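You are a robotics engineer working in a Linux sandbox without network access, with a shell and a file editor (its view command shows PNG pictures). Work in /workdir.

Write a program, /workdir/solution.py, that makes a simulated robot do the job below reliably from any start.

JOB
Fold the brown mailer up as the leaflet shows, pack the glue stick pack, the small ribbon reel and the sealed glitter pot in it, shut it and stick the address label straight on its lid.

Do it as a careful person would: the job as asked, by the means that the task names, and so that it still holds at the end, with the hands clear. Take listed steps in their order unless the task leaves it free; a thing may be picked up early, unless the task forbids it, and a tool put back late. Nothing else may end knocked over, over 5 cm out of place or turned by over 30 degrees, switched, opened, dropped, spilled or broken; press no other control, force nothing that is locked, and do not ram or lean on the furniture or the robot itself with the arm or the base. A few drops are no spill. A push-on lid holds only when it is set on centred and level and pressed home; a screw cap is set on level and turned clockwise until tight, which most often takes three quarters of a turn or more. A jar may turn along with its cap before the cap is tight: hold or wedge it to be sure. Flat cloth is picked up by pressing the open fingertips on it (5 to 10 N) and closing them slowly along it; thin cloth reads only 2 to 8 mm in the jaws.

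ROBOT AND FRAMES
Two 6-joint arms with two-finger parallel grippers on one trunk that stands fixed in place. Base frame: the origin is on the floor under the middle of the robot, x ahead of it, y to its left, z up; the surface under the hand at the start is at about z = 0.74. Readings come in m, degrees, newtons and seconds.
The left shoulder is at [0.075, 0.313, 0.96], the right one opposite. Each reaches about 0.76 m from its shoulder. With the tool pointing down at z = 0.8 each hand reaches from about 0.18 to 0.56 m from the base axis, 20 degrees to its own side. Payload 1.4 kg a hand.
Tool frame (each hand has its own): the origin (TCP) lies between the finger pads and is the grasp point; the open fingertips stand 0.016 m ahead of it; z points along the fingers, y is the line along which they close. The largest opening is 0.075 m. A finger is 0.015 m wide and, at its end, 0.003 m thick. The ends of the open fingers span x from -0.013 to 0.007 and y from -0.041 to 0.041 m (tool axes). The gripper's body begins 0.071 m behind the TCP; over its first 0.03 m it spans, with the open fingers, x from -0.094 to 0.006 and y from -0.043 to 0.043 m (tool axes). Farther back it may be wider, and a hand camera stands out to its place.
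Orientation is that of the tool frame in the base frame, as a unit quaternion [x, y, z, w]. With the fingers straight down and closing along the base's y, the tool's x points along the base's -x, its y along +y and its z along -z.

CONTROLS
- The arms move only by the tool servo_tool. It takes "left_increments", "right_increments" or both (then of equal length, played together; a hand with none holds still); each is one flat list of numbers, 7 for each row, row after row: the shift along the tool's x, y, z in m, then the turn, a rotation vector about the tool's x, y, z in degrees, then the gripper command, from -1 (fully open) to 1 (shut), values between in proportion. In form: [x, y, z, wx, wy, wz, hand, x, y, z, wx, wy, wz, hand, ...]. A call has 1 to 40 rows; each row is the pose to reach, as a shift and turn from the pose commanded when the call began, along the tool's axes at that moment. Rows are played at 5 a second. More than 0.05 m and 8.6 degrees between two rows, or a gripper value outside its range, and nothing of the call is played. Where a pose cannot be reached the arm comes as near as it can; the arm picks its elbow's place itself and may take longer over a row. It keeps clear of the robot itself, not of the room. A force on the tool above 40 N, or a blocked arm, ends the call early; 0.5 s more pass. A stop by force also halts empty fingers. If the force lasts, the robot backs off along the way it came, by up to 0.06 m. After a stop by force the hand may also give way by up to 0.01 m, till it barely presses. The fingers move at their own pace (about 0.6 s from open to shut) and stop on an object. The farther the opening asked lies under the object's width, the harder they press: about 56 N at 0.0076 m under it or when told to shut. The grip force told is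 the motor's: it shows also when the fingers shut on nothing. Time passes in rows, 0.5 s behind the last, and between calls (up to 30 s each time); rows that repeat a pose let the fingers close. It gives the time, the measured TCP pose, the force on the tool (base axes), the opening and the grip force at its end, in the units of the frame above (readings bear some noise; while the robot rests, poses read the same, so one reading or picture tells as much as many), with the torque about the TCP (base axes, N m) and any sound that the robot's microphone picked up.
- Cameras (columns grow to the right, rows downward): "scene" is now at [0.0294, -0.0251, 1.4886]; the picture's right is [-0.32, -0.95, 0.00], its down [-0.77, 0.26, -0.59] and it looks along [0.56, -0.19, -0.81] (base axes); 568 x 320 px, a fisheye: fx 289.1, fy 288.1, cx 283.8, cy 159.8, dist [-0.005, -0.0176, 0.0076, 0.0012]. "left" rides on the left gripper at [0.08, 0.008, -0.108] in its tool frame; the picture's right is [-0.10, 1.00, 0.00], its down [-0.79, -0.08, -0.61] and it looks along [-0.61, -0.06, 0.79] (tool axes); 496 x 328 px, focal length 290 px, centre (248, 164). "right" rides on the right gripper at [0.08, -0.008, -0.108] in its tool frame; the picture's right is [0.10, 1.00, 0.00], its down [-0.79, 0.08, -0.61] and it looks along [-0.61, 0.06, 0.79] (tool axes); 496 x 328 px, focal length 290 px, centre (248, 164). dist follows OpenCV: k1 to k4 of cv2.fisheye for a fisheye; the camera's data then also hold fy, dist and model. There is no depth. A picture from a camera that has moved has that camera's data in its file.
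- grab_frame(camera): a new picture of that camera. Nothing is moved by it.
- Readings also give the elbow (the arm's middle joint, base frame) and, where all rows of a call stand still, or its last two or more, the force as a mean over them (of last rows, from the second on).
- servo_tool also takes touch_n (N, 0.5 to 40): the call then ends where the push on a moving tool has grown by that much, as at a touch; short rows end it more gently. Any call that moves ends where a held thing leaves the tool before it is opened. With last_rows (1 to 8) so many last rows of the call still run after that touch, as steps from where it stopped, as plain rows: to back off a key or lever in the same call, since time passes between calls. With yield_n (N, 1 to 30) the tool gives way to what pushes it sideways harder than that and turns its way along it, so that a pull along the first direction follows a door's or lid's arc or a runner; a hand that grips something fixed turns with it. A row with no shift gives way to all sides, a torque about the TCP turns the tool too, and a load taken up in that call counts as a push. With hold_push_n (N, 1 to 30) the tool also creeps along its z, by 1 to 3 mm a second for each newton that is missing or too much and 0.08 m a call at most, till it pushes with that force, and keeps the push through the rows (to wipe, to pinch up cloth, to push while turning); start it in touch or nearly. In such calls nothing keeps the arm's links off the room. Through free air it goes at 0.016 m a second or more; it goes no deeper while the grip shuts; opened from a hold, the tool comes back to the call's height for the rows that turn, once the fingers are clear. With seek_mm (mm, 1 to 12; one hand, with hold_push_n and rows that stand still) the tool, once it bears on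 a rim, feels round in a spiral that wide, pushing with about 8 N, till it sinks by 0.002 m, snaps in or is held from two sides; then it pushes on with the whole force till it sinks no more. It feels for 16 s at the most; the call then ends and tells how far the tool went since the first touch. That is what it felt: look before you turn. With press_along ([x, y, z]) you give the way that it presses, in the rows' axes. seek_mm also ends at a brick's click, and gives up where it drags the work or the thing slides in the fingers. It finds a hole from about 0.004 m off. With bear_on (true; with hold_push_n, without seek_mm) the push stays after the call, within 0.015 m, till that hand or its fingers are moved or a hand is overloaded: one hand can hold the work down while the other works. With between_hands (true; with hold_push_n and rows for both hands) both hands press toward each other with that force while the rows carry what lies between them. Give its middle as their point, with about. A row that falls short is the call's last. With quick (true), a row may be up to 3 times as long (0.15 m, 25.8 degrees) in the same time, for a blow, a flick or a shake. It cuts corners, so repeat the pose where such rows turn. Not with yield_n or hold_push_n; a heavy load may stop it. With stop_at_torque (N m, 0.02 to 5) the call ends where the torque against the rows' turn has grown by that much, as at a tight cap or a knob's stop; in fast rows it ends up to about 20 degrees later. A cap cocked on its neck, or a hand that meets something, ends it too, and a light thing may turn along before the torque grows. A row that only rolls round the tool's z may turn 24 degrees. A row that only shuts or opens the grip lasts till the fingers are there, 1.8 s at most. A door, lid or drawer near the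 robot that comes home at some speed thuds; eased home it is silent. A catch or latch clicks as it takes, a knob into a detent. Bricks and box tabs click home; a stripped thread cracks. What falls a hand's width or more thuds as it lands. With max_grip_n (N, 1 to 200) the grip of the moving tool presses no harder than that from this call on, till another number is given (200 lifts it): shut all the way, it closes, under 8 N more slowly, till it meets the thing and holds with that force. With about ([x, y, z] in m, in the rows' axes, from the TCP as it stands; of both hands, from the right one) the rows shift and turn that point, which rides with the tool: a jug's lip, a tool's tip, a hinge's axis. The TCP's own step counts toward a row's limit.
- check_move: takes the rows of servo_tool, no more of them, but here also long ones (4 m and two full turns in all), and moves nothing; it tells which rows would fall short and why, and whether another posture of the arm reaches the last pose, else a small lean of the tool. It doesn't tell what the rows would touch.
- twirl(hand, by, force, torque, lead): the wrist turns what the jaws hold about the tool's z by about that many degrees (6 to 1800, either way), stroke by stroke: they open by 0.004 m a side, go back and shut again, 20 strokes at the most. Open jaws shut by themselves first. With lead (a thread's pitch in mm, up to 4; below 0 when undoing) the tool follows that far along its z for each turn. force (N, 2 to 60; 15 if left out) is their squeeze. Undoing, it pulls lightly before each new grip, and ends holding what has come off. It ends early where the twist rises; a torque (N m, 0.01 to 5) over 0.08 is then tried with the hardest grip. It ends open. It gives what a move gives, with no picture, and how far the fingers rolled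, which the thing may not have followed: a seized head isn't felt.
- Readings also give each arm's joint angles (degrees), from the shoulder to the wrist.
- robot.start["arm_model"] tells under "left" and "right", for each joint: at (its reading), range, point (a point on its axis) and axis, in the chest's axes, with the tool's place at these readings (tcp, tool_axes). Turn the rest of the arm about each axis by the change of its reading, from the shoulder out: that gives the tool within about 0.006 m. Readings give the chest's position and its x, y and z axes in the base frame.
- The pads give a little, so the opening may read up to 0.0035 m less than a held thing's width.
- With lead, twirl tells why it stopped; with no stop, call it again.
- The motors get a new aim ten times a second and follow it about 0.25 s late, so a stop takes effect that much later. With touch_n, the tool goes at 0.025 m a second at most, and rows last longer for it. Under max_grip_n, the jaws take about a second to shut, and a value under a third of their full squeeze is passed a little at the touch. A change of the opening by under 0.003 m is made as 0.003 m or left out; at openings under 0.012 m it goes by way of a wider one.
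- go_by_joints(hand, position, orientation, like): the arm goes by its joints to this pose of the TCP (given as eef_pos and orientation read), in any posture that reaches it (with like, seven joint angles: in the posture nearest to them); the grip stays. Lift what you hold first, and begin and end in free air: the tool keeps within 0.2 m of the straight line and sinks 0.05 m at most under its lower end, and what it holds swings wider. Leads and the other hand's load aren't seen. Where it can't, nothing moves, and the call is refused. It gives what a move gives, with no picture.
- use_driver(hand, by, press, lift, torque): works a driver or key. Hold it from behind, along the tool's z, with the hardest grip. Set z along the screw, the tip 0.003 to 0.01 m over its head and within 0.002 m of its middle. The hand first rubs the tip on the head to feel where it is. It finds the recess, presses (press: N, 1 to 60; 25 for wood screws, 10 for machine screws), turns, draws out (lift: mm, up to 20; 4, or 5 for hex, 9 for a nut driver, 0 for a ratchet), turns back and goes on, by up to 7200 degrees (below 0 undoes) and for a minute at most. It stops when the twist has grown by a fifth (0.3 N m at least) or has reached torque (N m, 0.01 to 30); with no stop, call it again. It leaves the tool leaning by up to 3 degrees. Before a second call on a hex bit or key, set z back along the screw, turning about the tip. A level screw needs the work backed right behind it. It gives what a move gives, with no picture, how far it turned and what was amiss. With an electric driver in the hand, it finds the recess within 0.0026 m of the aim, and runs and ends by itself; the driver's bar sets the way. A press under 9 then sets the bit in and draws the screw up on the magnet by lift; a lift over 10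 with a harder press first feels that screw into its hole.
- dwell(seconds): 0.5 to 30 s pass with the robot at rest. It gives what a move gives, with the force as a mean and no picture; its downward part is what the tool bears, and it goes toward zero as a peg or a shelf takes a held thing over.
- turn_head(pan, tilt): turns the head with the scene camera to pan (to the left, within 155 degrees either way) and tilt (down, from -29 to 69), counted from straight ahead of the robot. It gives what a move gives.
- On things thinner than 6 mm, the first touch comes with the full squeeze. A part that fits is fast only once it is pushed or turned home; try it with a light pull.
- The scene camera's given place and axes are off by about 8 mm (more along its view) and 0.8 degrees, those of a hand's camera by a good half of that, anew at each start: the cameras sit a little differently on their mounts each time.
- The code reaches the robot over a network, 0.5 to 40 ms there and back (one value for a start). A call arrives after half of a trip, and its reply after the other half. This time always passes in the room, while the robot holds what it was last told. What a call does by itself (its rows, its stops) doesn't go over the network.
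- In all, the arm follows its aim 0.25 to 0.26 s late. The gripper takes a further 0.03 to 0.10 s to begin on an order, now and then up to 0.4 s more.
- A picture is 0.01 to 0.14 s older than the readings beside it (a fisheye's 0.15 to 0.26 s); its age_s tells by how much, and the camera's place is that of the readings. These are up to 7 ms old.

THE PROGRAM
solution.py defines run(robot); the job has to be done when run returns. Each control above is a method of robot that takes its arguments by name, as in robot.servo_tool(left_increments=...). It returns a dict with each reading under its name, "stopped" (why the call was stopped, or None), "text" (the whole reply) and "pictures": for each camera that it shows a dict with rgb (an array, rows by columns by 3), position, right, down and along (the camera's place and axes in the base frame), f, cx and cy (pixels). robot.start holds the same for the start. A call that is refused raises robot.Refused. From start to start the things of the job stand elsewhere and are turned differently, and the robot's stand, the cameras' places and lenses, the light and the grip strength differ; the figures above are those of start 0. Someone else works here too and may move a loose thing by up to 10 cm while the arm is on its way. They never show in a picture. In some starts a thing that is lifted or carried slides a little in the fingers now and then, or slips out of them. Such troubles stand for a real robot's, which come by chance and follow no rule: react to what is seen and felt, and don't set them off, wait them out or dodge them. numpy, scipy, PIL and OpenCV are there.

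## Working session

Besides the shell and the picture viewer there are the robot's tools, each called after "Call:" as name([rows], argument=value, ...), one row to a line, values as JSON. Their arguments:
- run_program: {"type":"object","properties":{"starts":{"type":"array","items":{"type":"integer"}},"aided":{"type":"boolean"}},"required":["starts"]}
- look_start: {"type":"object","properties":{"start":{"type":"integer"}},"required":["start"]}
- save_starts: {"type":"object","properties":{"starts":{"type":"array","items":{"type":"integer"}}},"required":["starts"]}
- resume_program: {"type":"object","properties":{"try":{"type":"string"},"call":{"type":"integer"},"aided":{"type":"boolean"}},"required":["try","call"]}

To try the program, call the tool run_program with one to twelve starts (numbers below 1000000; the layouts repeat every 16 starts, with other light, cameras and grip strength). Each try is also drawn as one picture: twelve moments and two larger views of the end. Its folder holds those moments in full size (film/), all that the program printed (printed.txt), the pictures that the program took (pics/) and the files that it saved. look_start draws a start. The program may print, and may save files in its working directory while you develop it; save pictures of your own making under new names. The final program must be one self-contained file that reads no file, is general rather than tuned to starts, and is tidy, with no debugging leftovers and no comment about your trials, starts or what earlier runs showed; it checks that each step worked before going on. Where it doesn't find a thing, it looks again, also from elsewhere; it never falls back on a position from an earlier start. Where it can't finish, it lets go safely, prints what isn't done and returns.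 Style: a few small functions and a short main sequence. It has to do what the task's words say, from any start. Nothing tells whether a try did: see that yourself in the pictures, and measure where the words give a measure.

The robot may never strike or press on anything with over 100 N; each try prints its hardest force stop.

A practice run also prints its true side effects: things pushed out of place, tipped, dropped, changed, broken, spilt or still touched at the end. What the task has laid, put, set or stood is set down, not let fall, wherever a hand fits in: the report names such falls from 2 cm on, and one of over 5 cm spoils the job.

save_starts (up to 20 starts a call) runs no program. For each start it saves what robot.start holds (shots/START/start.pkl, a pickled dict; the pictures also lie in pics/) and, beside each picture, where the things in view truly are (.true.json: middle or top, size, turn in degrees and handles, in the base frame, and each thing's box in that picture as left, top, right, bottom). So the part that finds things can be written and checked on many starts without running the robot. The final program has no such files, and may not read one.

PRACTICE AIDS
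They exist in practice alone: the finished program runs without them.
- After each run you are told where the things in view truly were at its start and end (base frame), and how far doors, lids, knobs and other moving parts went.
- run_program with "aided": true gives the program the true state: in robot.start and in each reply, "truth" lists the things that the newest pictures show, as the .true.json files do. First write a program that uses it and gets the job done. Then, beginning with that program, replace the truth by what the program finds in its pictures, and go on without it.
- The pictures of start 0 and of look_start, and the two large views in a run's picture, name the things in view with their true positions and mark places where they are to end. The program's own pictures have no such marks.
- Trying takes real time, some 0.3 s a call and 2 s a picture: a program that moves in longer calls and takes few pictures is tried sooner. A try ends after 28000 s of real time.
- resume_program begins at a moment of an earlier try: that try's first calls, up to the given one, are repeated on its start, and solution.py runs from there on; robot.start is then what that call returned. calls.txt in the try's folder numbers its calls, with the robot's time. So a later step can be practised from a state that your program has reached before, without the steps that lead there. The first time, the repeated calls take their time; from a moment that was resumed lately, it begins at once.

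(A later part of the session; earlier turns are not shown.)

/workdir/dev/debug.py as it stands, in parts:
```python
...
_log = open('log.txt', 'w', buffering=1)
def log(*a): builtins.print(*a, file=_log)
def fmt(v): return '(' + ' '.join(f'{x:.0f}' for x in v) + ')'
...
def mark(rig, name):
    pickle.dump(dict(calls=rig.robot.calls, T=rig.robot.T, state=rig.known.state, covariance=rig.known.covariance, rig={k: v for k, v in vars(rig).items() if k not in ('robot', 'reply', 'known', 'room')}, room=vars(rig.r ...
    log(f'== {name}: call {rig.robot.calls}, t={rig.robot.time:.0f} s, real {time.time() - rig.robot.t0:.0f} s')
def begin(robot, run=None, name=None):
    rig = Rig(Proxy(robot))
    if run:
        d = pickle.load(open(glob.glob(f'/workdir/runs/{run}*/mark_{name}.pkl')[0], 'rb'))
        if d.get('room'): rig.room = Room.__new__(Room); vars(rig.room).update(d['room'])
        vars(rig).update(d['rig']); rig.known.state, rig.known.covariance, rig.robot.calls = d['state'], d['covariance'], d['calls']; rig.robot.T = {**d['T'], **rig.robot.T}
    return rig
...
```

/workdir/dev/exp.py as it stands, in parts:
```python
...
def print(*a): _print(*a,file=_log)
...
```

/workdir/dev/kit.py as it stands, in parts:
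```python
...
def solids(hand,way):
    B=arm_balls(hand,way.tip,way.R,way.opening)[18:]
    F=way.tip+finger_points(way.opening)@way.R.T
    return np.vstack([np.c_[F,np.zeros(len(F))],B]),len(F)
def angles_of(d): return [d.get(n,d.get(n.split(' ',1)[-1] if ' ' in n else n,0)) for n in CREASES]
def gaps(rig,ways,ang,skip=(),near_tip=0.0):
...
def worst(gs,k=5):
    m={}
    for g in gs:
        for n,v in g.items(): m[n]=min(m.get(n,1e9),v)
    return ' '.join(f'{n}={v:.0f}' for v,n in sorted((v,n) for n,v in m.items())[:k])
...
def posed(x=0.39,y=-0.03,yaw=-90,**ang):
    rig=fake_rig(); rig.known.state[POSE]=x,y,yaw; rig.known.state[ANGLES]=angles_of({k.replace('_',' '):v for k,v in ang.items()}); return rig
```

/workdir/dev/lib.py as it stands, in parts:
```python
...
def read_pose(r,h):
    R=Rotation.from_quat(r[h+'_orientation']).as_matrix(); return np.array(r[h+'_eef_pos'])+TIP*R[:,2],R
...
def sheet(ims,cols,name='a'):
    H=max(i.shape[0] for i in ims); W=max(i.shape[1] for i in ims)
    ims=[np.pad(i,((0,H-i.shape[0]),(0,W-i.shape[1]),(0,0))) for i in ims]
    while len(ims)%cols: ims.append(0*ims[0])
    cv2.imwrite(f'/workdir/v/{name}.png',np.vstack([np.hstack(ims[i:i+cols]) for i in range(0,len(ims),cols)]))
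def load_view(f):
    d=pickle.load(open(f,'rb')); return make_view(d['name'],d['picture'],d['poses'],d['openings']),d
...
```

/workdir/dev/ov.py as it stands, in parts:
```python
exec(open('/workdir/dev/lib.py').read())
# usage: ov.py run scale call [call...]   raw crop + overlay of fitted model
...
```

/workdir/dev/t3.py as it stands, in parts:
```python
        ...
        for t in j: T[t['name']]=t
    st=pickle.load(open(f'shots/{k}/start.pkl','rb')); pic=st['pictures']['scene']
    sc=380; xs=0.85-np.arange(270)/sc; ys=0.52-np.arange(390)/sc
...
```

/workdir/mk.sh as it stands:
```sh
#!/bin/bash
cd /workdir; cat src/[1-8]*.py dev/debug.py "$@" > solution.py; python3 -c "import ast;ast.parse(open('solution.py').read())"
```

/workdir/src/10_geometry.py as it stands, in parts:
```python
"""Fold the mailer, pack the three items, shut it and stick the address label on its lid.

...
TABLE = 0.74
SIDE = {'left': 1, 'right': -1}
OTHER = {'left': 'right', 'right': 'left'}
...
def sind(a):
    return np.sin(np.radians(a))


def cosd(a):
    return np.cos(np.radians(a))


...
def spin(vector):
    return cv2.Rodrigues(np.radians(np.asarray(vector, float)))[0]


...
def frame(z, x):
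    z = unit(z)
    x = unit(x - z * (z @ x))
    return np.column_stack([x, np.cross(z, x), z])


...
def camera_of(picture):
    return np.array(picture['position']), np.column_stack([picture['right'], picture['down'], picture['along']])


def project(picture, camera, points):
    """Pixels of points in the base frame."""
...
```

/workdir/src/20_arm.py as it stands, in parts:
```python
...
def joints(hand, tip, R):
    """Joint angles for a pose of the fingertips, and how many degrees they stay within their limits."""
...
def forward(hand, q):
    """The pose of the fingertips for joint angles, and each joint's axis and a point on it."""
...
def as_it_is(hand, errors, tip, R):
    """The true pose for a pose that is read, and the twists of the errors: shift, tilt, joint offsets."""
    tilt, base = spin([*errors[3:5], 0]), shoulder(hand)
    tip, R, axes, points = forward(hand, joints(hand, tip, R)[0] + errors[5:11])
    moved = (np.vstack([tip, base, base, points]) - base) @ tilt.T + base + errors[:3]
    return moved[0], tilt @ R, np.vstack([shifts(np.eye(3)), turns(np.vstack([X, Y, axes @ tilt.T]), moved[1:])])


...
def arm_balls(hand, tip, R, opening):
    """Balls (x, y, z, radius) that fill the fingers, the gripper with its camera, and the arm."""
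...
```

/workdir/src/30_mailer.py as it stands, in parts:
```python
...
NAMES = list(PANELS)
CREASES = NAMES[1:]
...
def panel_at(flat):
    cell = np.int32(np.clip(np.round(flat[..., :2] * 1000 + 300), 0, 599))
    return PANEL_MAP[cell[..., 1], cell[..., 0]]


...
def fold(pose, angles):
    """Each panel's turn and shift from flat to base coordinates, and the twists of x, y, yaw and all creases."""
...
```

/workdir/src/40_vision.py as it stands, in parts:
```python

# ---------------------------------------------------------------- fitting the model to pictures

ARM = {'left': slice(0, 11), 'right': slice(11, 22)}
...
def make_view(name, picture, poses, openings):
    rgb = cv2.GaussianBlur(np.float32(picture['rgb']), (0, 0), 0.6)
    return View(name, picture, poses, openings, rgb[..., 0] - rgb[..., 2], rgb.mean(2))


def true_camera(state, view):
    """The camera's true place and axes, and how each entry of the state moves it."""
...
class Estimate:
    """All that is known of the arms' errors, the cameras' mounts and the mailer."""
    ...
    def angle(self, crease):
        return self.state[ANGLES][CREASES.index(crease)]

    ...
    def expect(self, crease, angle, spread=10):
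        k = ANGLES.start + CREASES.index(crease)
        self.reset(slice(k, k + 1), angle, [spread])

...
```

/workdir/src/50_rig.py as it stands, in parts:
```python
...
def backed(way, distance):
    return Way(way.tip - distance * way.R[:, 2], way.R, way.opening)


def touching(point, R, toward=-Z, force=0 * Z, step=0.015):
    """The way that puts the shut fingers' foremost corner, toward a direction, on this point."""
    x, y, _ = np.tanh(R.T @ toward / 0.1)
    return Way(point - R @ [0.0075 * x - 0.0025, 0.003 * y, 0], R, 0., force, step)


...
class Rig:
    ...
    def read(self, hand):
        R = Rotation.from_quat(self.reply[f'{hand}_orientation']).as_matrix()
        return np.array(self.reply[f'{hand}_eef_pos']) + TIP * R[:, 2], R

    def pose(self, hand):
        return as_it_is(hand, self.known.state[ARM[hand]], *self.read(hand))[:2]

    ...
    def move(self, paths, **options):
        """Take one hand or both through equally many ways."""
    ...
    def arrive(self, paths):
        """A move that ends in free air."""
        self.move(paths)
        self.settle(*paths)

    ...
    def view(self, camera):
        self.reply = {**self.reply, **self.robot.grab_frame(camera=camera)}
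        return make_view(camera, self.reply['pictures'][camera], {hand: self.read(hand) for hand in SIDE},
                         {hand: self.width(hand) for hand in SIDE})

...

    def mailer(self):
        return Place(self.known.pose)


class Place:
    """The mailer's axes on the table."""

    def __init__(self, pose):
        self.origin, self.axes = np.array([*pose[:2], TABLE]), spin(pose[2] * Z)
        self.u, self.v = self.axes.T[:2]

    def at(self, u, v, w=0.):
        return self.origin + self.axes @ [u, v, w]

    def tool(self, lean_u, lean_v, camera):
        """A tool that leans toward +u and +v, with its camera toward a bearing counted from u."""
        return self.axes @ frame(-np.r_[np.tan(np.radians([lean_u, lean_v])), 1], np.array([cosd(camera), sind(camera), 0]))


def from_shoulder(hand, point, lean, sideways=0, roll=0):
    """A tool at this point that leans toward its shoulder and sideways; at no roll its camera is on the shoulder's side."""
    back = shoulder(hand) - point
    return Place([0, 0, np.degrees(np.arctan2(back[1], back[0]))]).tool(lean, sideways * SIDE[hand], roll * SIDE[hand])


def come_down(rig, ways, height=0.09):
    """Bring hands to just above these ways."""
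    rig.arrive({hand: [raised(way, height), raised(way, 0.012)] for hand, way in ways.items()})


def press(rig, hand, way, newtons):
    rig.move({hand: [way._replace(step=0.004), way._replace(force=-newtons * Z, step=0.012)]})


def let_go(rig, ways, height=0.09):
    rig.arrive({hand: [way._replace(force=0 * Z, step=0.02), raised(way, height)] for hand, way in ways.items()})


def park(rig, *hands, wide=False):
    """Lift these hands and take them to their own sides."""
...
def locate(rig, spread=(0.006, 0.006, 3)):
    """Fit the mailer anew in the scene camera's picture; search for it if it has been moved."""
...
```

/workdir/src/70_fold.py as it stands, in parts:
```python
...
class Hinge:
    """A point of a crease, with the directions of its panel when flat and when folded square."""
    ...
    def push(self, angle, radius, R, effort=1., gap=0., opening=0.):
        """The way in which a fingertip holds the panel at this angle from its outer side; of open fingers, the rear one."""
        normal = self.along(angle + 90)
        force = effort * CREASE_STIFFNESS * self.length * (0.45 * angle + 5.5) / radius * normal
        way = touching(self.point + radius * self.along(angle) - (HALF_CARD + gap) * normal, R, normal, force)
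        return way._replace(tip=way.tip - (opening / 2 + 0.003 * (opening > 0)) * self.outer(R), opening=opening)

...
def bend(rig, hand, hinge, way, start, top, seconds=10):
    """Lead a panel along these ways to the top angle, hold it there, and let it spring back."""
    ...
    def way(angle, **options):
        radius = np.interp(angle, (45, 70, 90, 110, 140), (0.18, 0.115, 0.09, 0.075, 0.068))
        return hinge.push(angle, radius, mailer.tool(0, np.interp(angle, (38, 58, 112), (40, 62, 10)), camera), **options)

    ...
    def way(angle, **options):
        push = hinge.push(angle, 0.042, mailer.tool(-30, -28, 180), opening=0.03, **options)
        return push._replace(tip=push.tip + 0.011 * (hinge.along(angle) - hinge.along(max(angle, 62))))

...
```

```bash
cd /workdir && cat > dev/lay.py <<'EOF'
exec(open('/workdir/dev/lib.py').read())
L=pickle.load(open('dev/layouts.pkl','rb')); ims=[]
xs,ys=np.arange(0.75,0.12,-0.004),np.arange(0.56,-0.62,-0.004)
for k in range(16):
    s=pickle.load(open(f'shots/{k}/start.pkl','rb')); p=s['pictures']['scene']
    px=project(p,camera_of(p),np.stack(np.broadcast_arrays(xs[:,None],ys,TABLE),-1)).astype(np.float32)
    im=cv2.remap(np.uint8(255*(p['rgb'][...,::-1]/255.)**0.7),px[...,0],px[...,1],cv2.INTER_LINEAR)
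    P=lambda q:np.int32(np.c_[(0.56-q[:,1])/0.004,(0.75-q[:,0])/0.004])
    t=L[k].get('address label')
    if t:
        B=spin(t['yaw']*Z)[:2,:2]; c=np.array(t['centre'][:2])+B@[0,0.046]
        cv2.polylines(im,[P(c+np.array([(-1,-1),(1,-1),(1,1),(-1,1)])*0.06@B.T)],True,(0,0,255))
    for y in (0.2,0,-0.2): cv2.line(im,*map(tuple,P(np.array([[.36,y],[.42,y]])).tolist()),(255,0,0))
    cv2.putText(im,str(k),(3,14),0,0.5,(0,255,255),1); ims.append(im)
sheet(ims,4)
EOF
python3 dev/lay.py
```

```text
(no output)
```

View /workdir/v/a.png

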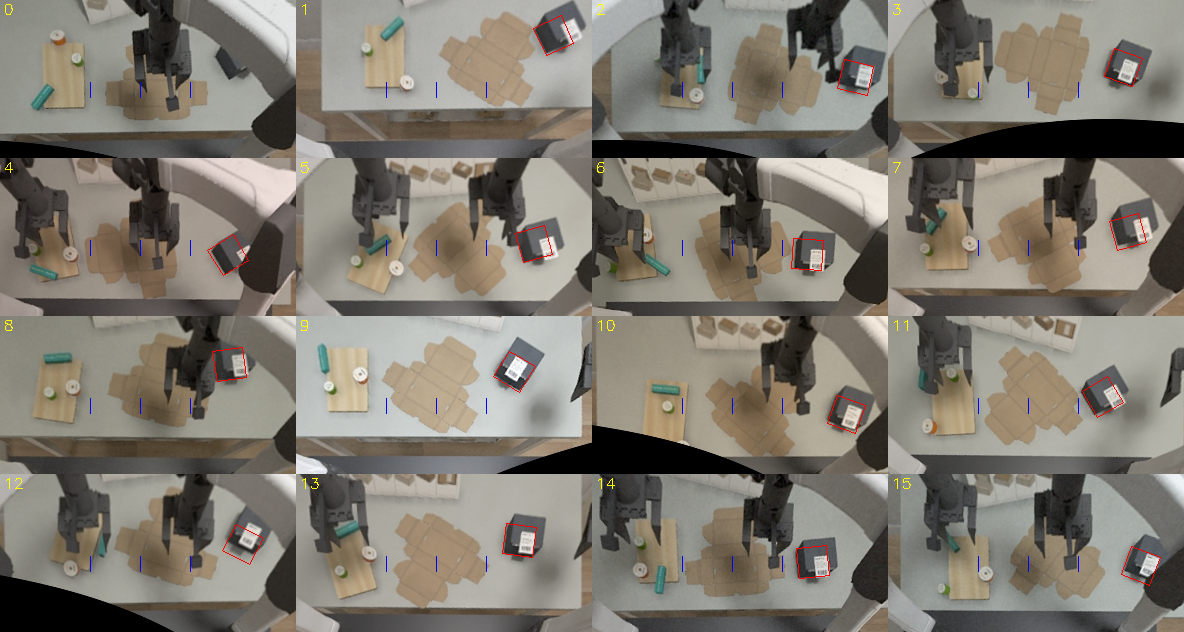

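```bash
cd /workdir && cat >> dev/kit.py <<'EOF'
def envelope(rig,hand,way):
    """clearance from things beside the blank: low on the left, feeder on the right"""
    s=solids(hand,way)[0]; m=rig.mailer(); q=(s[:,:3]-m.origin)@m.axes
    return 1000*min(np.min(np.hypot(np.maximum(0.25-q[:,0],0),np.maximum(q[:,2]-0.078,0))-s[:,3]),np.min(np.hypot(np.maximum(q[:,0]+0.22,0),np.maximum(q[:,2]-0.04,0))-s[:,3]))
def intrusion(rig,hand,way,ang,name,side=-1,beyond=0.012):
    """signed clearance (mm) of the finger, but for its tip, from the given side of a panel"""
    R,t,_=fold(rig.known.pose,angles_of(ang)); k=NAMES.index(name); s=solids(hand,way)[0]
    s=s[(np.linalg.norm(s[:,:3]-way.tip,axis=1)>beyond+way.opening/2)&(s[:,3]==0)]; P=(s[:,:3]-t[k])@R[k]
    over=(panel_at(P)==k)&(side*(P[:,2]-0.0015)>-0.02)
    return 1000*np.min(side*(P[over,2]-0.0015)-0.0015,initial=0.05)
def optimise(f,x0,sig,n=300,seed=0):
    rng=np.random.default_rng(seed); x=np.array(x0,float); best=f(x)
    for i in range(n):
        y=x+np.array(sig)*rng.normal(size=len(x))*(rng.random(len(x))<0.5)*(1-0.8*i/n); v=f(y)
        if v>best: x,best=y,v
    return x,best
def soft(gs):
    m={}
    for g in gs:
        for n,v in g.items(): m[n]=min(m.get(n,1e9),v)
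    v=np.array(list(m.values())); return -4*np.log(np.exp(-np.clip(v,-100,60)/4).sum())
EOF
cat > dev/k2.py <<'EOF'
exec(open('/workdir/dev/kit.py').read())
which=sys.argv[1]; f=1 if which=='back' else -1
def ev(p,show=False):
    gs=[]
    for hand,x,y in (('right',0.38,-0.14),('left',0.41,-0.12),('right',0.40,0.02)):
        s=SIDE[hand]; name=f'{hand} {which} ear'
        rig=posed(x,y,back=82,front=84,lid=1); m=rig.mailer(); hinge=Hinge(rig,name,f*0.068)
        for a in (-12,25,60,100,155):
            lu,lv,c=[np.interp(a,(0,155),k) for k in np.reshape(p,(2,3)).T]
            R=m.tool(-s*lu,lv,90+s*(90-c) if s>0 else c); R=m.tool(-s*lu,lv,c if s<0 else 180-c)
            w=hinge.push(a,0.032,R,effort=min(1,(a+12)/40),gap=0.012*(a<0))
            ang={'back':82,'front':84,'lid':1,name:max(a,0)}
            if which=='front': ang[f'{hand} back ear']=92
            g=gaps(rig,{hand:w},ang,skip=[(hand[0],name)]); g['env']=envelope(rig,hand,w)
            if a>90: g['self']=intrusion(rig,hand,w,ang,name)+4
            gs.append({k.split(':')[-1].lstrip('LR'):v for k,v in g.items()})
    if show: print(np.round(p),worst(gs,7))
    return soft(gs)
for x0 in ((35,0,180,35,-f*10,180),(35,0,180+f*80,25,-f*15,180-f*40)):
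    ev(x0,True); x,b=optimise(ev,x0,(5,5,15)*2,150); ev(x,True)
EOF
(python3 dev/k2.py back > /tmp/a.txt &  python3 dev/k2.py front > /tmp/b.txt; wait); cat /tmp/a.txt /tmp/b.txt
```

```text
[ 35   0 180  35 -10 180] env=-11 joint=-7 wing=-6 self=7 back=10 lid=11 table=15
[ 20.   8. 222.  27. -27. 200.] wing=4 self=6 env=7 back=12 joint=12 lid=17 flap=18
[ 35   0 260  25 -15 140] joint=-55 flap=-6 env=4 lid=8 self=9 frontE=11 wing=13
[ 35.   2. 263.  29. -34. 207.] self=6 wing=13 back=14 frontE=15 env=17 joint=18 lid=20
[ 35   0 180  35  10 180] joint=-12 env=-11 self=7 front=9 table=15 backE=19 wing=36
[  2.  -7. 215.  35.  15. 201.] self=8 backE=13 front=13 table=14 joint=15 env=18 wing=21
[ 35   0 100  25  15 220] joint=-58 wing=-1 backE=2 env=4 self=8 front=13 table=20
[ 49.   5. 131.  18.  18. 240.] joint=-49 env=-21 wing=-15 lid=-3 backE=-1 back=6 flap=6
```

```bash
cd /workdir && cat > dev/k2.py <<'EOF'
exec(open('/workdir/dev/kit.py').read())
def ev(which,p,hp):
    gs=[]; f=1 if which=='back' else -1
    for hand,x,y in (('right',0.38,-0.16),('left',0.41,-0.14),('right',0.41,0.02),('left',0.38,0.02)):
        s=SIDE[hand]; name=f'{hand} {which} ear'
        rig=posed(x,y,back=82,front=84,lid=1); m=rig.mailer(); hinge=Hinge(rig,name,f*0.068)
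        hold=touching(m.at(s*hp[0],hp[1],0.003),m.tool(s*hp[2],hp[3],hp[4] if s>0 else 180-hp[4]),force=-20*Z)
        for a in (-12,10,35,60,90,120,155):
            lu,lv,c=[np.interp(a,(0,155),k) for k in np.reshape(p,(2,3)).T]
            R=m.tool(-s*lu,lv,c if s<0 else 180-c)
            w=hinge.push(a,0.032,R,effort=min(1,(a+12)/40),gap=0.012*(a<0))
            ang={'back':82,'front':84,'lid':1,name:max(a,0),f'{OTHER[hand]} back ear':92,f'{OTHER[hand]} front ear':92}
            if which=='front': ang[f'{hand} back ear']=92
            g=gaps(rig,{hand:w,OTHER[hand]:hold},ang,skip=[(hand[0],name)]); g['env']=envelope(rig,hand,w)
            if a>90: g['self']=intrusion(rig,hand,w,ang,name)+4
            gs.append({('P:' if k[:2]==hand[0]+':' else 'H:' if ':' in k else '')+k.split(':')[-1].lstrip('LR'):v for k,v in g.items()})
    print(which,p,hp,worst(gs,8))
for hp in ((0.015,0,33,0,0),(0.02,0,33,0,0),(0.015,0,33,0,180)):
    hp=list(hp); hp[4]=180-hp[4]
    ev('back',(35,0,260,30,-33,207),hp); ev('front',(20,-10,230,33,15,203),hp); ev('front',(25,-10,260,33,15,205),hp)
EOF
python3 dev/k2.py
```

```text
back (35, 0, 260, 30, -33, 207) [0.015, 0, 33, 0, 180] H:joint=-22 H:frontE=-1 H:backE=-1 self=6 H:table=8 H:wing=12 env=12 P:wing=13
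front (20, -10, 230, 33, 15, 203) [0.015, 0, 33, 0, 180] H:joint=-22 H:frontE=-1 H:backE=-1 self=8 H:table=8 env=11 P:backE=12 H:wing=12
front (25, -10, 260, 33, 15, 205) [0.015, 0, 33, 0, 180] H:joint=-22 H:frontE=-1 H:backE=-1 P:stand=5 self=8 H:table=8 P:wing=10 P:backE=11
back (35, 0, 260, 30, -33, 207) [0.02, 0, 33, 0, 180] H:joint=-21 H:frontE=-1 H:backE=-1 self=6 H:table=8 H:wing=12 env=12 P:wing=13
front (20, -10, 230, 33, 15, 203) [0.02, 0, 33, 0, 180] H:joint=-21 H:frontE=-1 H:backE=-1 self=8 H:table=8 env=11 P:backE=12 H:wing=12
front (25, -10, 260, 33, 15, 205) [0.02, 0, 33, 0, 180] H:joint=-21 H:frontE=-1 H:backE=-1 P:stand=5 self=8 H:table=8 P:wing=10 P:backE=11
back (35, 0, 260, 30, -33, 207) [0.015, 0, 33, 0, 0] self=6 env=12 P:wing=13 P:back=13 H:lid=15 P:joint=17 P:frontE=17 P:lid=19
front (20, -10, 230, 33, 15, 203) [0.015, 0, 33, 0, 0] self=8 env=11 P:backE=12 P:front=13 P:wing=15 P:joint=15 P:table=15 H:lid=15
front (25, -10, 260, 33, 15, 205) [0.015, 0, 33, 0, 0] P:stand=5 self=8 P:wing=10 P:backE=11 P:front=13 P:table=15 H:lid=15 env=16
```

```bash
cd /workdir && python3 - <<'EOF'
s=open('src/50_rig.py').read()
s=s.replace('''    def mailer(self):
        return Place(self.known.pose)
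''','''    def mailer(self, hand='right'):
        return Place(self.known.pose, -SIDE[hand])
''')
s=s.replace('''    """The mailer's axes on the table."""

    def __init__(self, pose):
        self.origin, self.axes = np.array([*pose[:2], TABLE]), spin(pose[2] * Z)
        self.u, self.v = self.axes.T[:2]
''','''    """The mailer's axes on the table; with u mirrored, the left hand can do as the right one does."""

    def __init__(self, pose, mirror=1):
        self.origin, self.axes = np.array([*pose[:2], TABLE]), spin(pose[2] * Z) * [mirror, 1, 1]
        self.u, self.v = self.axes.T[:2]
''')
s=s.replace('''        return self.axes @ frame(-np.r_[np.tan(np.radians([lean_u, lean_v])), 1], np.array([cosd(camera), sind(camera), 0]))''','''        return frame(-self.axes @ np.r_[np.tan(np.radians([lean_u, lean_v])), 1], self.axes @ [cosd(camera), sind(camera), 0])''')
s=s.replace('''def from_shoulder(''','''def between(x, xs, rows):
    """Rows of numbers, given at the places xs, interpolated at x."""
    return np.array([np.interp(x, xs, column) for column in np.transpose(rows)])


def from_shoulder(''')
open('src/50_rig.py','w').write(s)
s=open('src/70_fold.py').read()
s+='''

def hold_base(rig, hand, newtons=18):
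    """Press the middle of the base down, from the hand's own side."""
    mailer = rig.mailer(hand)
    hold = touching(mailer.at(0.015, 0, 0.003), mailer.tool(33, 0, 0))
    come_down(rig, {hand: hold})
    press(rig, hand, hold, newtons)
    return hold


def bend_ear(rig, hand, wall, top):
    """Push an ear round its crease, low down so that its wall isn't bent."""
    mailer, ear = rig.mailer(hand), f'{hand} {wall} ear'
    hinge, now = Hinge(rig, ear, 0.068 if wall == 'back' else -0.068), rig.known.angle(ear)
    tools = ((35, 0, 260), (30, -33, 207)) if wall == 'back' else ((20, -10, 230), (33, 15, 203))
    way = lambda angle, **options: hinge.push(angle, 0.032, mailer.tool(*between(angle, (0, 155), tools)), **options)
    first = way(now, effort=0, gap=0.018)
    rig.arrive({hand: [backed(first, 0.1), backed(first, 0.04), first]})
    bend(rig, hand, hinge, way, now, top, 4)
'''
open('src/70_fold.py','w').write(s)
EOF
cat > dev/r8.py <<'EOF'
def test(robot):
    rig = begin(robot, '037', 'front')
    for c in CREASES:
        if 'ear' in c: rig.known.expect(c, -4, 6)
    locate(rig)
    for hand in ('right', 'left'):
        hold = hold_base(rig, OTHER[hand])
        for wall in 'back', 'front':
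            bend_ear(rig, hand, wall, 155)
        let_go(rig, {OTHER[hand]: hold})
        park(rig, *SIDE); locate(rig)
    mark(rig, 'ears')
EOF
./mk.sh dev/r8.py
```

```text
(no output)
```

Call:
resume_program(try="037_start9", call=82, aided=true)

```text
start 9: the program ran to its end; ended at 294 s after 45 calls; force stops 0; side effects: none; picture: runs/038_start9/film.png
truly, at the start (base frame, m): brown mailer middle [0.428, 0.02, 0.741], turned -122.0 degrees; glue stick pack middle [0.567, 0.437, 0.757], turned -169.0 degrees; brown mailer inside top [0.431, 0.018, 0.743], turned -122.0 degrees; small ribbon reel middle [0.495, 0.286, 0.764], turned 36.0 degrees; sealed glitter pot middle [0.448, 0.405, 0.765], turned 146.0 degrees; address label middle [0.488, -0.289, 0.815], turned -122.0 degrees; label feeder middle [0.527, -0.314, 0.777], turned -122.0 degrees; brown mailer right inner wall middle [0.336, -0.128, 0.741], turned to -0.0 degrees (shut 90.0, open 0.0); brown mailer right wall top middle [0.351, -0.103, 0.741], turned to -0.0 degrees (shut 90.0, open 0.0); order parts board middle [0.49, 0.346, 0.746], turned -90.0 degrees; brown mailer right back ear middle [0.436, -0.112, 0.741], turned to 0.0 degrees (shut 90.0, open 0.0); brown mailer right outer wall middle [0.367, -0.078, 0.741], turned to -0.0 degrees (shut 90.0, open 0.0); brown mailer right lid wing middle [0.509, -0.144, 0.741], turned to 0.0 degrees (shut 90.0, open 0.0); brown mailer right front ear middle [0.306, -0.031, 0.741], turned to -0.0 degrees (shut 90.0, open 0.0)
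truly, at the end (base frame, m): brown mailer middle [0.412, -0.014, 0.741], turned -84.0 degrees; glue stick pack middle [0.567, 0.437, 0.757], turned -169.0 degrees; brown mailer inside top [0.416, -0.013, 0.743], turned -84.0 degrees; small ribbon reel middle [0.495, 0.286, 0.764], turned 36.0 degrees; sealed glitter pot middle [0.448, 0.405, 0.765], turned 146.0 degrees; address label middle [0.487, -0.29, 0.815], turned -122.0 degrees; brown mailer right front ear middle [0.368, -0.126, 0.767], turned to 13.4 degrees (shut 90.0, open 0.0); brown mailer left inner wall middle [0.394, 0.159, 0.742], turned to -0.0 degrees (shut 90.0, open 0.0); brown mailer right inner wall middle [0.43, -0.187, 0.742], turned to 0.1 degrees (shut 90.0, open 0.0); brown mailer right wall top middle [0.427, -0.158, 0.742], turned to 1.0 degrees (shut 90.0, open 0.0); brown mailer left wall top middle [0.397, 0.13, 0.742], turned to 0.0 degrees (shut 90.0, open 0.0); brown mailer left front ear middle [0.364, 0.067, 0.773], turned to 88.6 degrees (shut 90.0, open 0.0); brown mailer right outer wall middle [0.424, -0.128, 0.742], turned to 0.0 degrees (shut 90.0, open 0.0); order parts board middle [0.49, 0.346, 0.746], turned -90.0 degrees; brown mailer left outer wall middle [0.4, 0.101, 0.742], turned to 0.0 degrees (shut 90.0, open 0.0); label feeder middle [0.526, -0.314, 0.777], turned -122.0 degrees
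truly, parts that move: brown mailer right inner wall turns from 90 (shut) to 0 (open) degrees: -0 at the start, -0 to 0.1 on the way, 0.1 at the end; brown mailer right wall top turns from 90 (shut) to 0 (open) degrees: -0 at the start, -0.1 to 1.1 on the way, 1 at the end; brown mailer right back ear turns from 90 (shut) to 0 (open) degrees: 0 at the start, -1.2 to 166.3 on the way, 84.4 at the end; brown mailer right outer wall turns from 90 (shut) to 0 (open) degrees: -0 at the start, -0.3 to 1.3 on the way, 0 at the end; brown mailer right lid wing turns from 90 (shut) to 0 (open) degrees: 0 at the start, 0 to 0.3 on the way, 0.3 at the end; brown mailer right front ear turns from 90 (shut) to 0 (open) degrees: -0 at the start, -23.4 to 30.3 on the way, 13.4 at the end; brown mailer front wall turns from 90 (shut) to 0 (open) degrees: 1.2 at the start, 1.2 to 144.6 on the way, 69.5 at the end; brown mailer back wall turns from 90 (shut) to 0 (open) degrees: 26.2 at the start, 25.6 to 138.4 on the way, 64 at the end
```

```bash
cd /workdir && cat $(ls -d runs/* | tail -1)/log.txt | cut -c1-250
```

```text
83   look scene ok n358 0.91  (406 -18 -89) front=84~1 back=79~1 lid=4~1 LfrontE=-7~3 LbackE=-3~3 RfrontE=-8~3 RbackE=-3~3 | (401 -16 741) -89 t0 LfrontE=-10 RfrontE=-10
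84 arrive: l(-6 1 18) e(5 1 -0) F(0 1 -0) w0 | (401 -16 741) -89 t0 back=81 front=86 LfrontE=-10 RfrontE=-10
85 press: l(-17 -2 2) e(-6 -2 -4) F(-1 -1 20) w0 | (401 -16 741) -89 t0 back=78 front=86 LfrontE=-10 RfrontE=-10
86 arrive: r(111 75 14) e(-5 -6 -0) F(-0 -0 0) w0 | (401 -16 741) -89 t0 back=78 front=86 LfrontE=-10
87 bend: r(50 53 31) e(-0 20 11) F(0 0 1) w0 | (401 -16 741) -89 t0 back=60 front=86 LfrontE=-10 RbackE=166 RfrontE=-10
88 bear: r(55 43 36) e(-3 26 13) F(-1 1 -1) w0 | (401 -16 741) -89 t0 back=61 front=86 LfrontE=-10 RbackE=146 RfrontE=-10
89 bear: r(55 38 37) e(-4 24 14) F(-0 2 -0) w0 | (401 -16 741) -89 t0 back=61 front=86 LfrontE=-10 RbackE=140 RfrontE=-10
90 bear: r(55 40 38) e(-3 24 15) F(0 -2 0) w0 | (401 -16 741) -89 t0 back=61 front=86 LfrontE=-10 RbackE=141 RfrontE=-10
91 wait 4 | (401 -16 741) -89 t0 back=61 front=86 LfrontE=-10 RbackE=141 RfrontE=-10
92 arrive: r(142 7 79) e(2 2 0) F(-0 3 -2) w0 | (401 -16 741) -89 t0 back=62 front=86 LfrontE=-10 RbackE=84 RfrontE=-10
93 arrive: r(107 -87 16) e(-3 -1 0) F(1 -1 1) w0 | (401 -16 741) -89 t0 back=62 front=86 LfrontE=-10 RbackE=84 RfrontE=-10
94 bend: r(73 -73 19) e(13 -40 2) F(8 -3 7) w0 | (402 -15 741) -89 t0 back=62 front=95 LfrontE=-10 RbackE=84 RfrontE=30
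95 bear: r(76 -71 21) e(6 -59 2) F(3 -7 3) w0 | (404 -15 742) -89 t0 back=62 front=96 LfrontE=-10 RbackE=84 RfrontE=30
96 bear: r(76 -70 21) e(6 -58 2) F(4 -6 4) w0 | (404 -14 742) -88 t0 back=62 front=96 LfrontE=-10 RbackE=84 RfrontE=30
97 bear: r(76 -70 21) e(6 -58 2) F(3 -7 4) w0 | (404 -14 742) -88 t0 back=62 front=96 LfrontE=-10 RbackE=84 RfrontE=30
98 wait 4 | (405 -14 742) -88 t0 back=62 front=96 LfrontE=-10 RbackE=84 RfrontE=30
99 arrive: r(141 -16 80) e(4 -1 -1) F(-1 1 -1) w0 | (412 -14 741) -84 t0 back=63 front=86 LfrontE=-10 RbackE=84 RfrontE=14
100 arrive: l(-14 0 95) e(-3 0 -0) F(-1 -2 -1) w0 | (412 -14 741) -84 t0 back=63 front=86 LfrontE=-10 RbackE=84 RfrontE=14
101 arrive: l(-317 -152 192) e(3 1 2) F(0 2 1) w0 r(280 -158 190) e(-0 1 -0) F(-1 -0 -1) w0 | (412 -14 741) -84 t0 LfrontE=-10 RbackE=84 RfrontE=14
102   look scene ok n360 0.60  (417 -16 -84) front=85~1 back=79~1 lid=4~1 LfrontE=-7~2 LbackE=-4~3 RfrontE=93~3 RbackE=89~3 | (412 -14 741) -84 t0 LfrontE=-10 RfrontE=14
103 arrive: r(9 0 17) e(-2 0 -1) F(-0 -0 1) w0 | (412 -14 741) -84 t0 back=63 front=86 LfrontE=-10 RbackE=84 RfrontE=14
104 press: r(14 -4 3) e(3 -4 -2) F(-0 -1 21) w0 | (412 -14 741) -84 t0 back=63 front=86 LfrontE=-10 RbackE=84 RfrontE=14
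105 arrive: l(-117 82 13) e(-2 1 -1) F(-0 -2 0) w0 | (412 -14 741) -84 t0 back=63 front=86 RbackE=84 RfrontE=14
106 bend: l(-46 51 30) e(4 18 11) F(0 2 1) w0 | (412 -14 741) -84 t0 back=64 front=86 LbackE=167 RbackE=84 RfrontE=14
107 bear: l(-51 38 35) e(6 21 12) F(1 1 -2) w0 | (412 -14 741) -84 t0 back=64 front=86 LbackE=145 LfrontE=-10 RbackE=84 RfrontE=13
108 wait 4 | (412 -14 741) -84 t0 back=64 front=86 LbackE=145 LfrontE=-10 RbackE=84 RfrontE=13
109 arrive: l(-139 3 78) e(1 -1 -1) F(2 2 -1) w0 | (412 -14 741) -84 t0 back=64 front=86 LbackE=85 LfrontE=-10 RbackE=84 RfrontE=13
110 arrive: l(-111 -86 15) e(-0 -0 -0) F(-1 0 0) w0 | (412 -14 741) -84 t0 back=64 front=86 LbackE=85 LfrontE=-10 RbackE=84 RfrontE=13
111 bend: l(-55 -52 18) e(4 -19 1) F(-1 0 1) w0 | (412 -14 741) -84 t0 back=64 front=69 LbackE=85 LfrontE=172 RbackE=84 RfrontE=13
112 bear: l(-63 -37 17) e(5 -22 -1) F(-1 -2 1) w0 | (412 -14 741) -84 t0 back=64 front=69 LbackE=85 LfrontE=148 RbackE=84 RfrontE=13
113 wait 4 | (412 -14 741) -84 t0 back=64 front=69 LbackE=85 LfrontE=147 RbackE=84 RfrontE=13
114 arrive: l(-135 -16 81) e(2 -1 1) F(-1 -3 1) w0 | (412 -14 741) -84 t0 back=64 front=70 LbackE=85 LfrontE=89 RbackE=84 RfrontE=13
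115 arrive: r(10 -1 95) e(-1 -1 -1) F(-0 1 -1) w0 | (412 -14 741) -84 t0 back=64 front=70 LbackE=85 LfrontE=89 RbackE=84
116 arrive: l(-333 -132 186) e(-0 1 -4) F(1 -2 -1) w0 r(266 -197 191) e(1 -1 1) F(0 1 0) w0 | (412 -14 741) -84 t0 LfrontE=89 RfrontE=13
117   look scene FAIL n345 0.47  (417 -16 -84) front=85~1 back=79~1 lid=4~1 LfrontE=93~6 LbackE=93~6 RfrontE=93~3 RbackE=89~3 | (412 -14 741) -84 t0 LbackE=85 LfrontE=89
118 arrive: l(-334 -133 191) e(-2 -1 1) F(1 1 -2) w0 r(265 -197 190) e(0 -1 -0) F(-1 -2 -2) w0 | (412 -14 741) -84 t0 LfrontE=89 RbackE=84
121   look scene FAIL n345 0.47  (416 -16 -84) front=85~1 back=79~1 lid=4~1 LfrontE=93~6 LbackE=93~6 RfrontE=93~3 RbackE=89~3 | (412 -14 741) -84 t0 LfrontE=89 RbackE=84
124   look scene FAIL n343 0.46  (416 -16 -84) front=85~1 back=79~1 lid=4~1 LfrontE=93~6 LbackE=93~6 RfrontE=93~3 RbackE=89~3 | (412 -14 741) -84 t0 LfrontE=89 RbackE=84
127   look scene FAIL n344 0.42  (420 -12 -84) front=85~1 back=79~1 lid=4~1 LfrontE=93~6 LbackE=93~6 RfrontE=93~3 RbackE=89~3 | (412 -14 741) -84 t0 LfrontE=89 RbackE=84
Traceback (most recent call last):
  File "solution.py", line 1051, in run
    try: test(robot)
         ~~~~^^^^^^^
  File "solution.py", line 1063, in test
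    park(rig, *SIDE); locate(rig)
                      ~~~~~~^^^^^
  File "solution.py", line 662, in locate
    find_mailer(rig, rig.known.pose[2] + np.arange(-60, 61, 5))
    ~~~~~~~~~~~^^^^^^^^^^^^^^^^^^^^^^^^^^^^^^^^^^^^^^^^^^^^^^^^
  File "solution.py", line 654, in find_mailer
    raise Trouble('the mailer is not to be seen')
<run_path>.Trouble: the mailer is not to be seen
```

```bash
cd /workdir && cat > dev/r8.py <<'EOF'
def test(robot):
    rig = begin(robot, '037', 'front')
    hand = 'right'
    hold = hold_base(rig, OTHER[hand])
    for wall in 'back', 'front':
        mailer, ear = rig.mailer(hand), f'{hand} {wall} ear'
        hinge, now = Hinge(rig, ear, 0.064 if wall == 'back' else -0.064), 0 if wall == 'back' else -10
        tools = ((35, 0, 260), (30, -33, 207)) if wall == 'back' else ((25, -15, 260), (33, 15, 205))
        way = lambda angle, **options: hinge.push(angle, 0.037, mailer.tool(*between(angle, (0, 140), tools)), **options)
        first = way(now, effort=0, gap=0.018)
        rig.arrive({hand: [backed(first, 0.1), backed(first, 0.04), first]})
        for a in (0, 20, 40, 60, 80, 95, 110, 120, 130, 140):
            log(a, end=' '); rig.move({hand: [way(a, effort=0.6)]})
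        if wall == 'back': rig.view('scene')
        for a in (120, 100, 85): 
            log(a, end=' '); rig.move({hand: [way(a, effort=0.6 * (a - 85) / 55)]})
        w = way(80, effort=0, gap=0.015); rig.arrive({hand: [w, backed(w, 0.07)]})
EOF
./mk.sh dev/r8.py
```

```text
(no output)
```

Call:
resume_program(try="037_start9", call=82, aided=true)

```text
start 9: the program ran to its end; ended at 213 s after 3 calls; force stops 0; side effects: order box is still touched; order box flap is still touched; picture: runs/039_start9/film.png
truly, at the start (base frame, m): brown mailer middle [0.428, 0.02, 0.741], turned -122.0 degrees; glue stick pack middle [0.567, 0.437, 0.757], turned -169.0 degrees; brown mailer inside top [0.431, 0.018, 0.743], turned -122.0 degrees; small ribbon reel middle [0.495, 0.286, 0.764], turned 36.0 degrees; sealed glitter pot middle [0.448, 0.405, 0.765], turned 146.0 degrees; address label middle [0.488, -0.289, 0.815], turned -122.0 degrees; label feeder middle [0.527, -0.314, 0.777], turned -122.0 degrees; brown mailer right inner wall middle [0.336, -0.128, 0.741], turned to -0.0 degrees (shut 90.0, open 0.0); brown mailer right wall top middle [0.351, -0.103, 0.741], turned to -0.0 degrees (shut 90.0, open 0.0); order parts board middle [0.49, 0.346, 0.746], turned -90.0 degrees; brown mailer right back ear middle [0.436, -0.112, 0.741], turned to 0.0 degrees (shut 90.0, open 0.0); brown mailer right outer wall middle [0.367, -0.078, 0.741], turned to -0.0 degrees (shut 90.0, open 0.0); brown mailer right lid wing middle [0.509, -0.144, 0.741], turned to 0.0 degrees (shut 90.0, open 0.0); brown mailer right front ear middle [0.306, -0.031, 0.741], turned to -0.0 degrees (shut 90.0, open 0.0)
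truly, at the end (base frame, m): brown mailer middle [0.401, -0.016, 0.741], turned -89.0 degrees; brown mailer inside top [0.405, -0.016, 0.743], turned -89.0 degrees; small ribbon reel middle [0.495, 0.286, 0.764], turned 36.0 degrees; sealed glitter pot middle [0.448, 0.405, 0.765], turned 146.0 degrees; address label middle [0.488, -0.289, 0.815], turned -122.0 degrees; brown mailer right back ear middle [0.46, -0.123, 0.766], turned to -1.2 degrees (shut 90.0, open 0.0); brown mailer front wall middle [0.348, -0.017, 0.768], turned to 85.8 degrees (shut 90.0, open 0.0); brown mailer back wall middle [0.458, -0.016, 0.768], turned to 77.9 degrees (shut 90.0, open 0.0); brown mailer right outer wall middle [0.403, -0.131, 0.742], turned to 0.2 degrees (shut 90.0, open 0.0); brown mailer right wall top middle [0.403, -0.161, 0.742], turned to -0.1 degrees (shut 90.0, open 0.0); brown mailer right lid wing middle [0.475, -0.112, 0.843], turned to 0.3 degrees (shut 90.0, open 0.0); brown mailer right inner wall middle [0.403, -0.19, 0.742], turned to 0.1 degrees (shut 90.0, open 0.0); brown mailer left outer wall middle [0.4, 0.099, 0.742], turned to 0.1 degrees (shut 90.0, open 0.0); brown mailer left back ear middle [0.457, 0.091, 0.766], turned to -1.2 degrees (shut 90.0, open 0.0); brown mailer left front ear middle [0.343, 0.09, 0.766], turned to -10.0 degrees (shut 90.0, open 0.0); brown mailer lid middle [0.474, -0.016, 0.842], turned to 0.9 degrees (shut 90.0, open 0.0)
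truly, parts that move: brown mailer right inner wall turns from 90 (shut) to 0 (open) degrees: -0 at the start, -0 to 0.1 on the way, 0.1 at the end; brown mailer right wall top turns from 90 (shut) to 0 (open) degrees: -0 at the start, -0.1 to -0 on the way, -0.1 at the end; brown mailer right back ear turns from 90 (shut) to 0 (open) degrees: 0 at the start, -1.2 to 0 on the way, -1.2 at the end; brown mailer right outer wall turns from 90 (shut) to 0 (open) degrees: -0 at the start, -0 to 0.2 on the way, 0.2 at the end; brown mailer right lid wing turns from 90 (shut) to 0 (open) degrees: 0 at the start, 0 to 0.3 on the way, 0.3 at the end; brown mailer right front ear turns from 90 (shut) to 0 (open) degrees: -0 at the start, -10 to -0 on the way, -10 at the end; brown mailer left inner wall turns from 90 (shut) to 0 (open) degrees: -0 at the start, -0 to -0 on the way, -0 at the end; brown mailer left front ear turns from 90 (shut) to 0 (open) degrees: -10 at the start, -10 to -10 on the way, -10 at the end
```

```bash
cd /workdir && cat $(ls -d runs/* | tail -1)/log.txt | cut -c1-250 | sed 's/LfrontE=-10//'
```

```text
83 arrive: l(-5 -0 18) e(5 -0 -0) F(1 1 0) w0 | (401 -16 741) -89 t0 back=81 front=86 
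84 press: l(-18 -1 2) e(-7 -1 -4) F(-1 -2 20) w0 | (401 -16 741) -89 t0 back=78 front=86 
85 arrive: r(118 74 11) e(-4 -4 0) F(-0 0 -0) w0 | (401 -16 741) -89 t0 back=78 front=86 
Traceback (most recent call last):
  File "solution.py", line 1051, in run
    try: test(robot)
         ~~~~^^^^^^^
  File "solution.py", line 1065, in test
    log(a, end=' '); rig.move({hand: [way(a, effort=0.6)]})
    ~~~^^^^^^^^^^^^
TypeError: log() got an unexpected keyword argument 'end'
```

```bash
cd /workdir && sed -i "s/def log(\*a): builtins.print(\*a, file=_log)/def log(*a, **k): builtins.print(*a, file=_log, **k)/" dev/debug.py && python3 -c "
import cv2
im=cv2.imread('runs/039_start9/film.png'); print(im.shape); cv2.imwrite('v/a.png',im[-im.shape[0]//2:])"
```

```text
(1000, 1280, 3)
```

View /workdir/v/a.png

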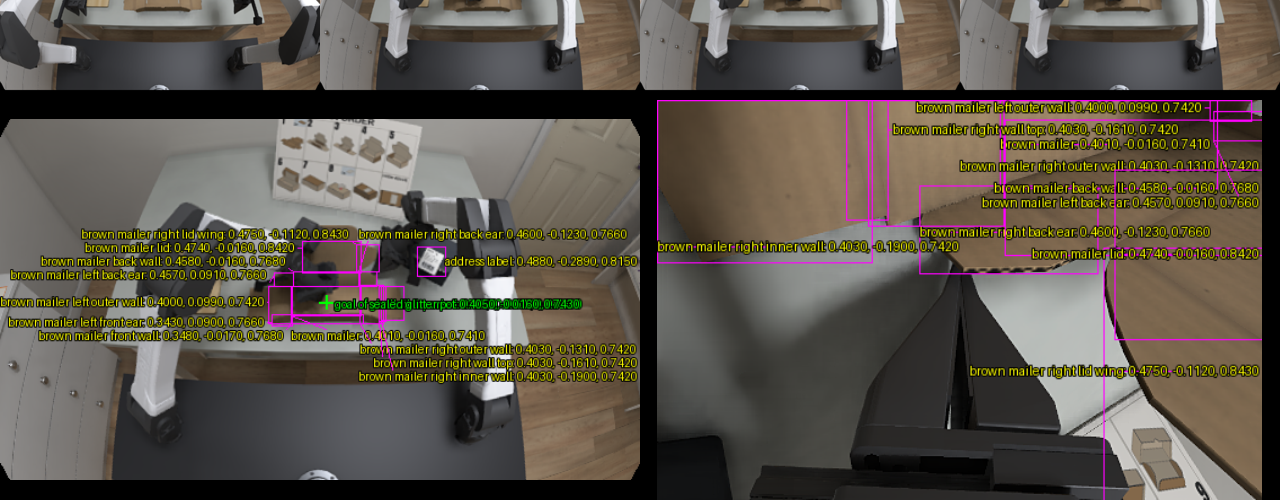

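```bash
cd /workdir && cat > dev/armov.py <<'EOF'
exec(open('/workdir/dev/lib.py').read())
ims=[]
def ov(pic,poses,state,h,sc=3,half=75):
    v=make_view('scene',pic,poses,{h:0. for h in SIDE}); cam=true_camera(state,v)[0]
    tip,R,_=as_it_is(h,state[ARM[h]],*poses[h]); pts=forward(h,joints(h,tip,R)[0])[3]
    im=cv2.resize(np.uint8(255*(pic['rgb'][...,::-1]/255.)**0.45),None,fx=sc,fy=sc,interpolation=cv2.INTER_CUBIC)
    for b in arm_balls(h,tip,R,0.)[18:]:
        p=project(pic,cam,b[:3]); cv2.circle(im,tuple(np.int32(p*sc).tolist()),int(b[3]/np.linalg.norm(b[:3]-cam[0])*pic['f']*sc),(0,255,0),1)
    for p in project(pic,cam,pts[3:5]): cv2.circle(im,tuple(np.int32(p*sc).tolist()),3,(0,0,255),-1)
    c=np.int32(project(pic,cam,pts[4])*sc); im=np.pad(im,((300,300),(300,300),(0,0)))
    return im[c[1]+300-half*sc//1:c[1]+300+half*sc,c[0]+300-half*sc:c[0]+300+half*sc]
for r,c,h in (('037',58,'left'),('037',82,'right')):
    v,d=load_view(glob.glob(f'runs/{r}*/view{c:04d}.pkl')[0]); ims.append(ov(v.picture,v.poses,d['state'],h))
for k,h in ((0,'right'),):
    s=pickle.load(open(f'shots/{k}/start.pkl','rb')); ims.append(ov(s['pictures']['scene'],{h:read_pose(s,h) for h in SIDE},Estimate().state,h))
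sheet(ims,3)
EOF
python3 dev/armov.py
```

```text
(no output)
```

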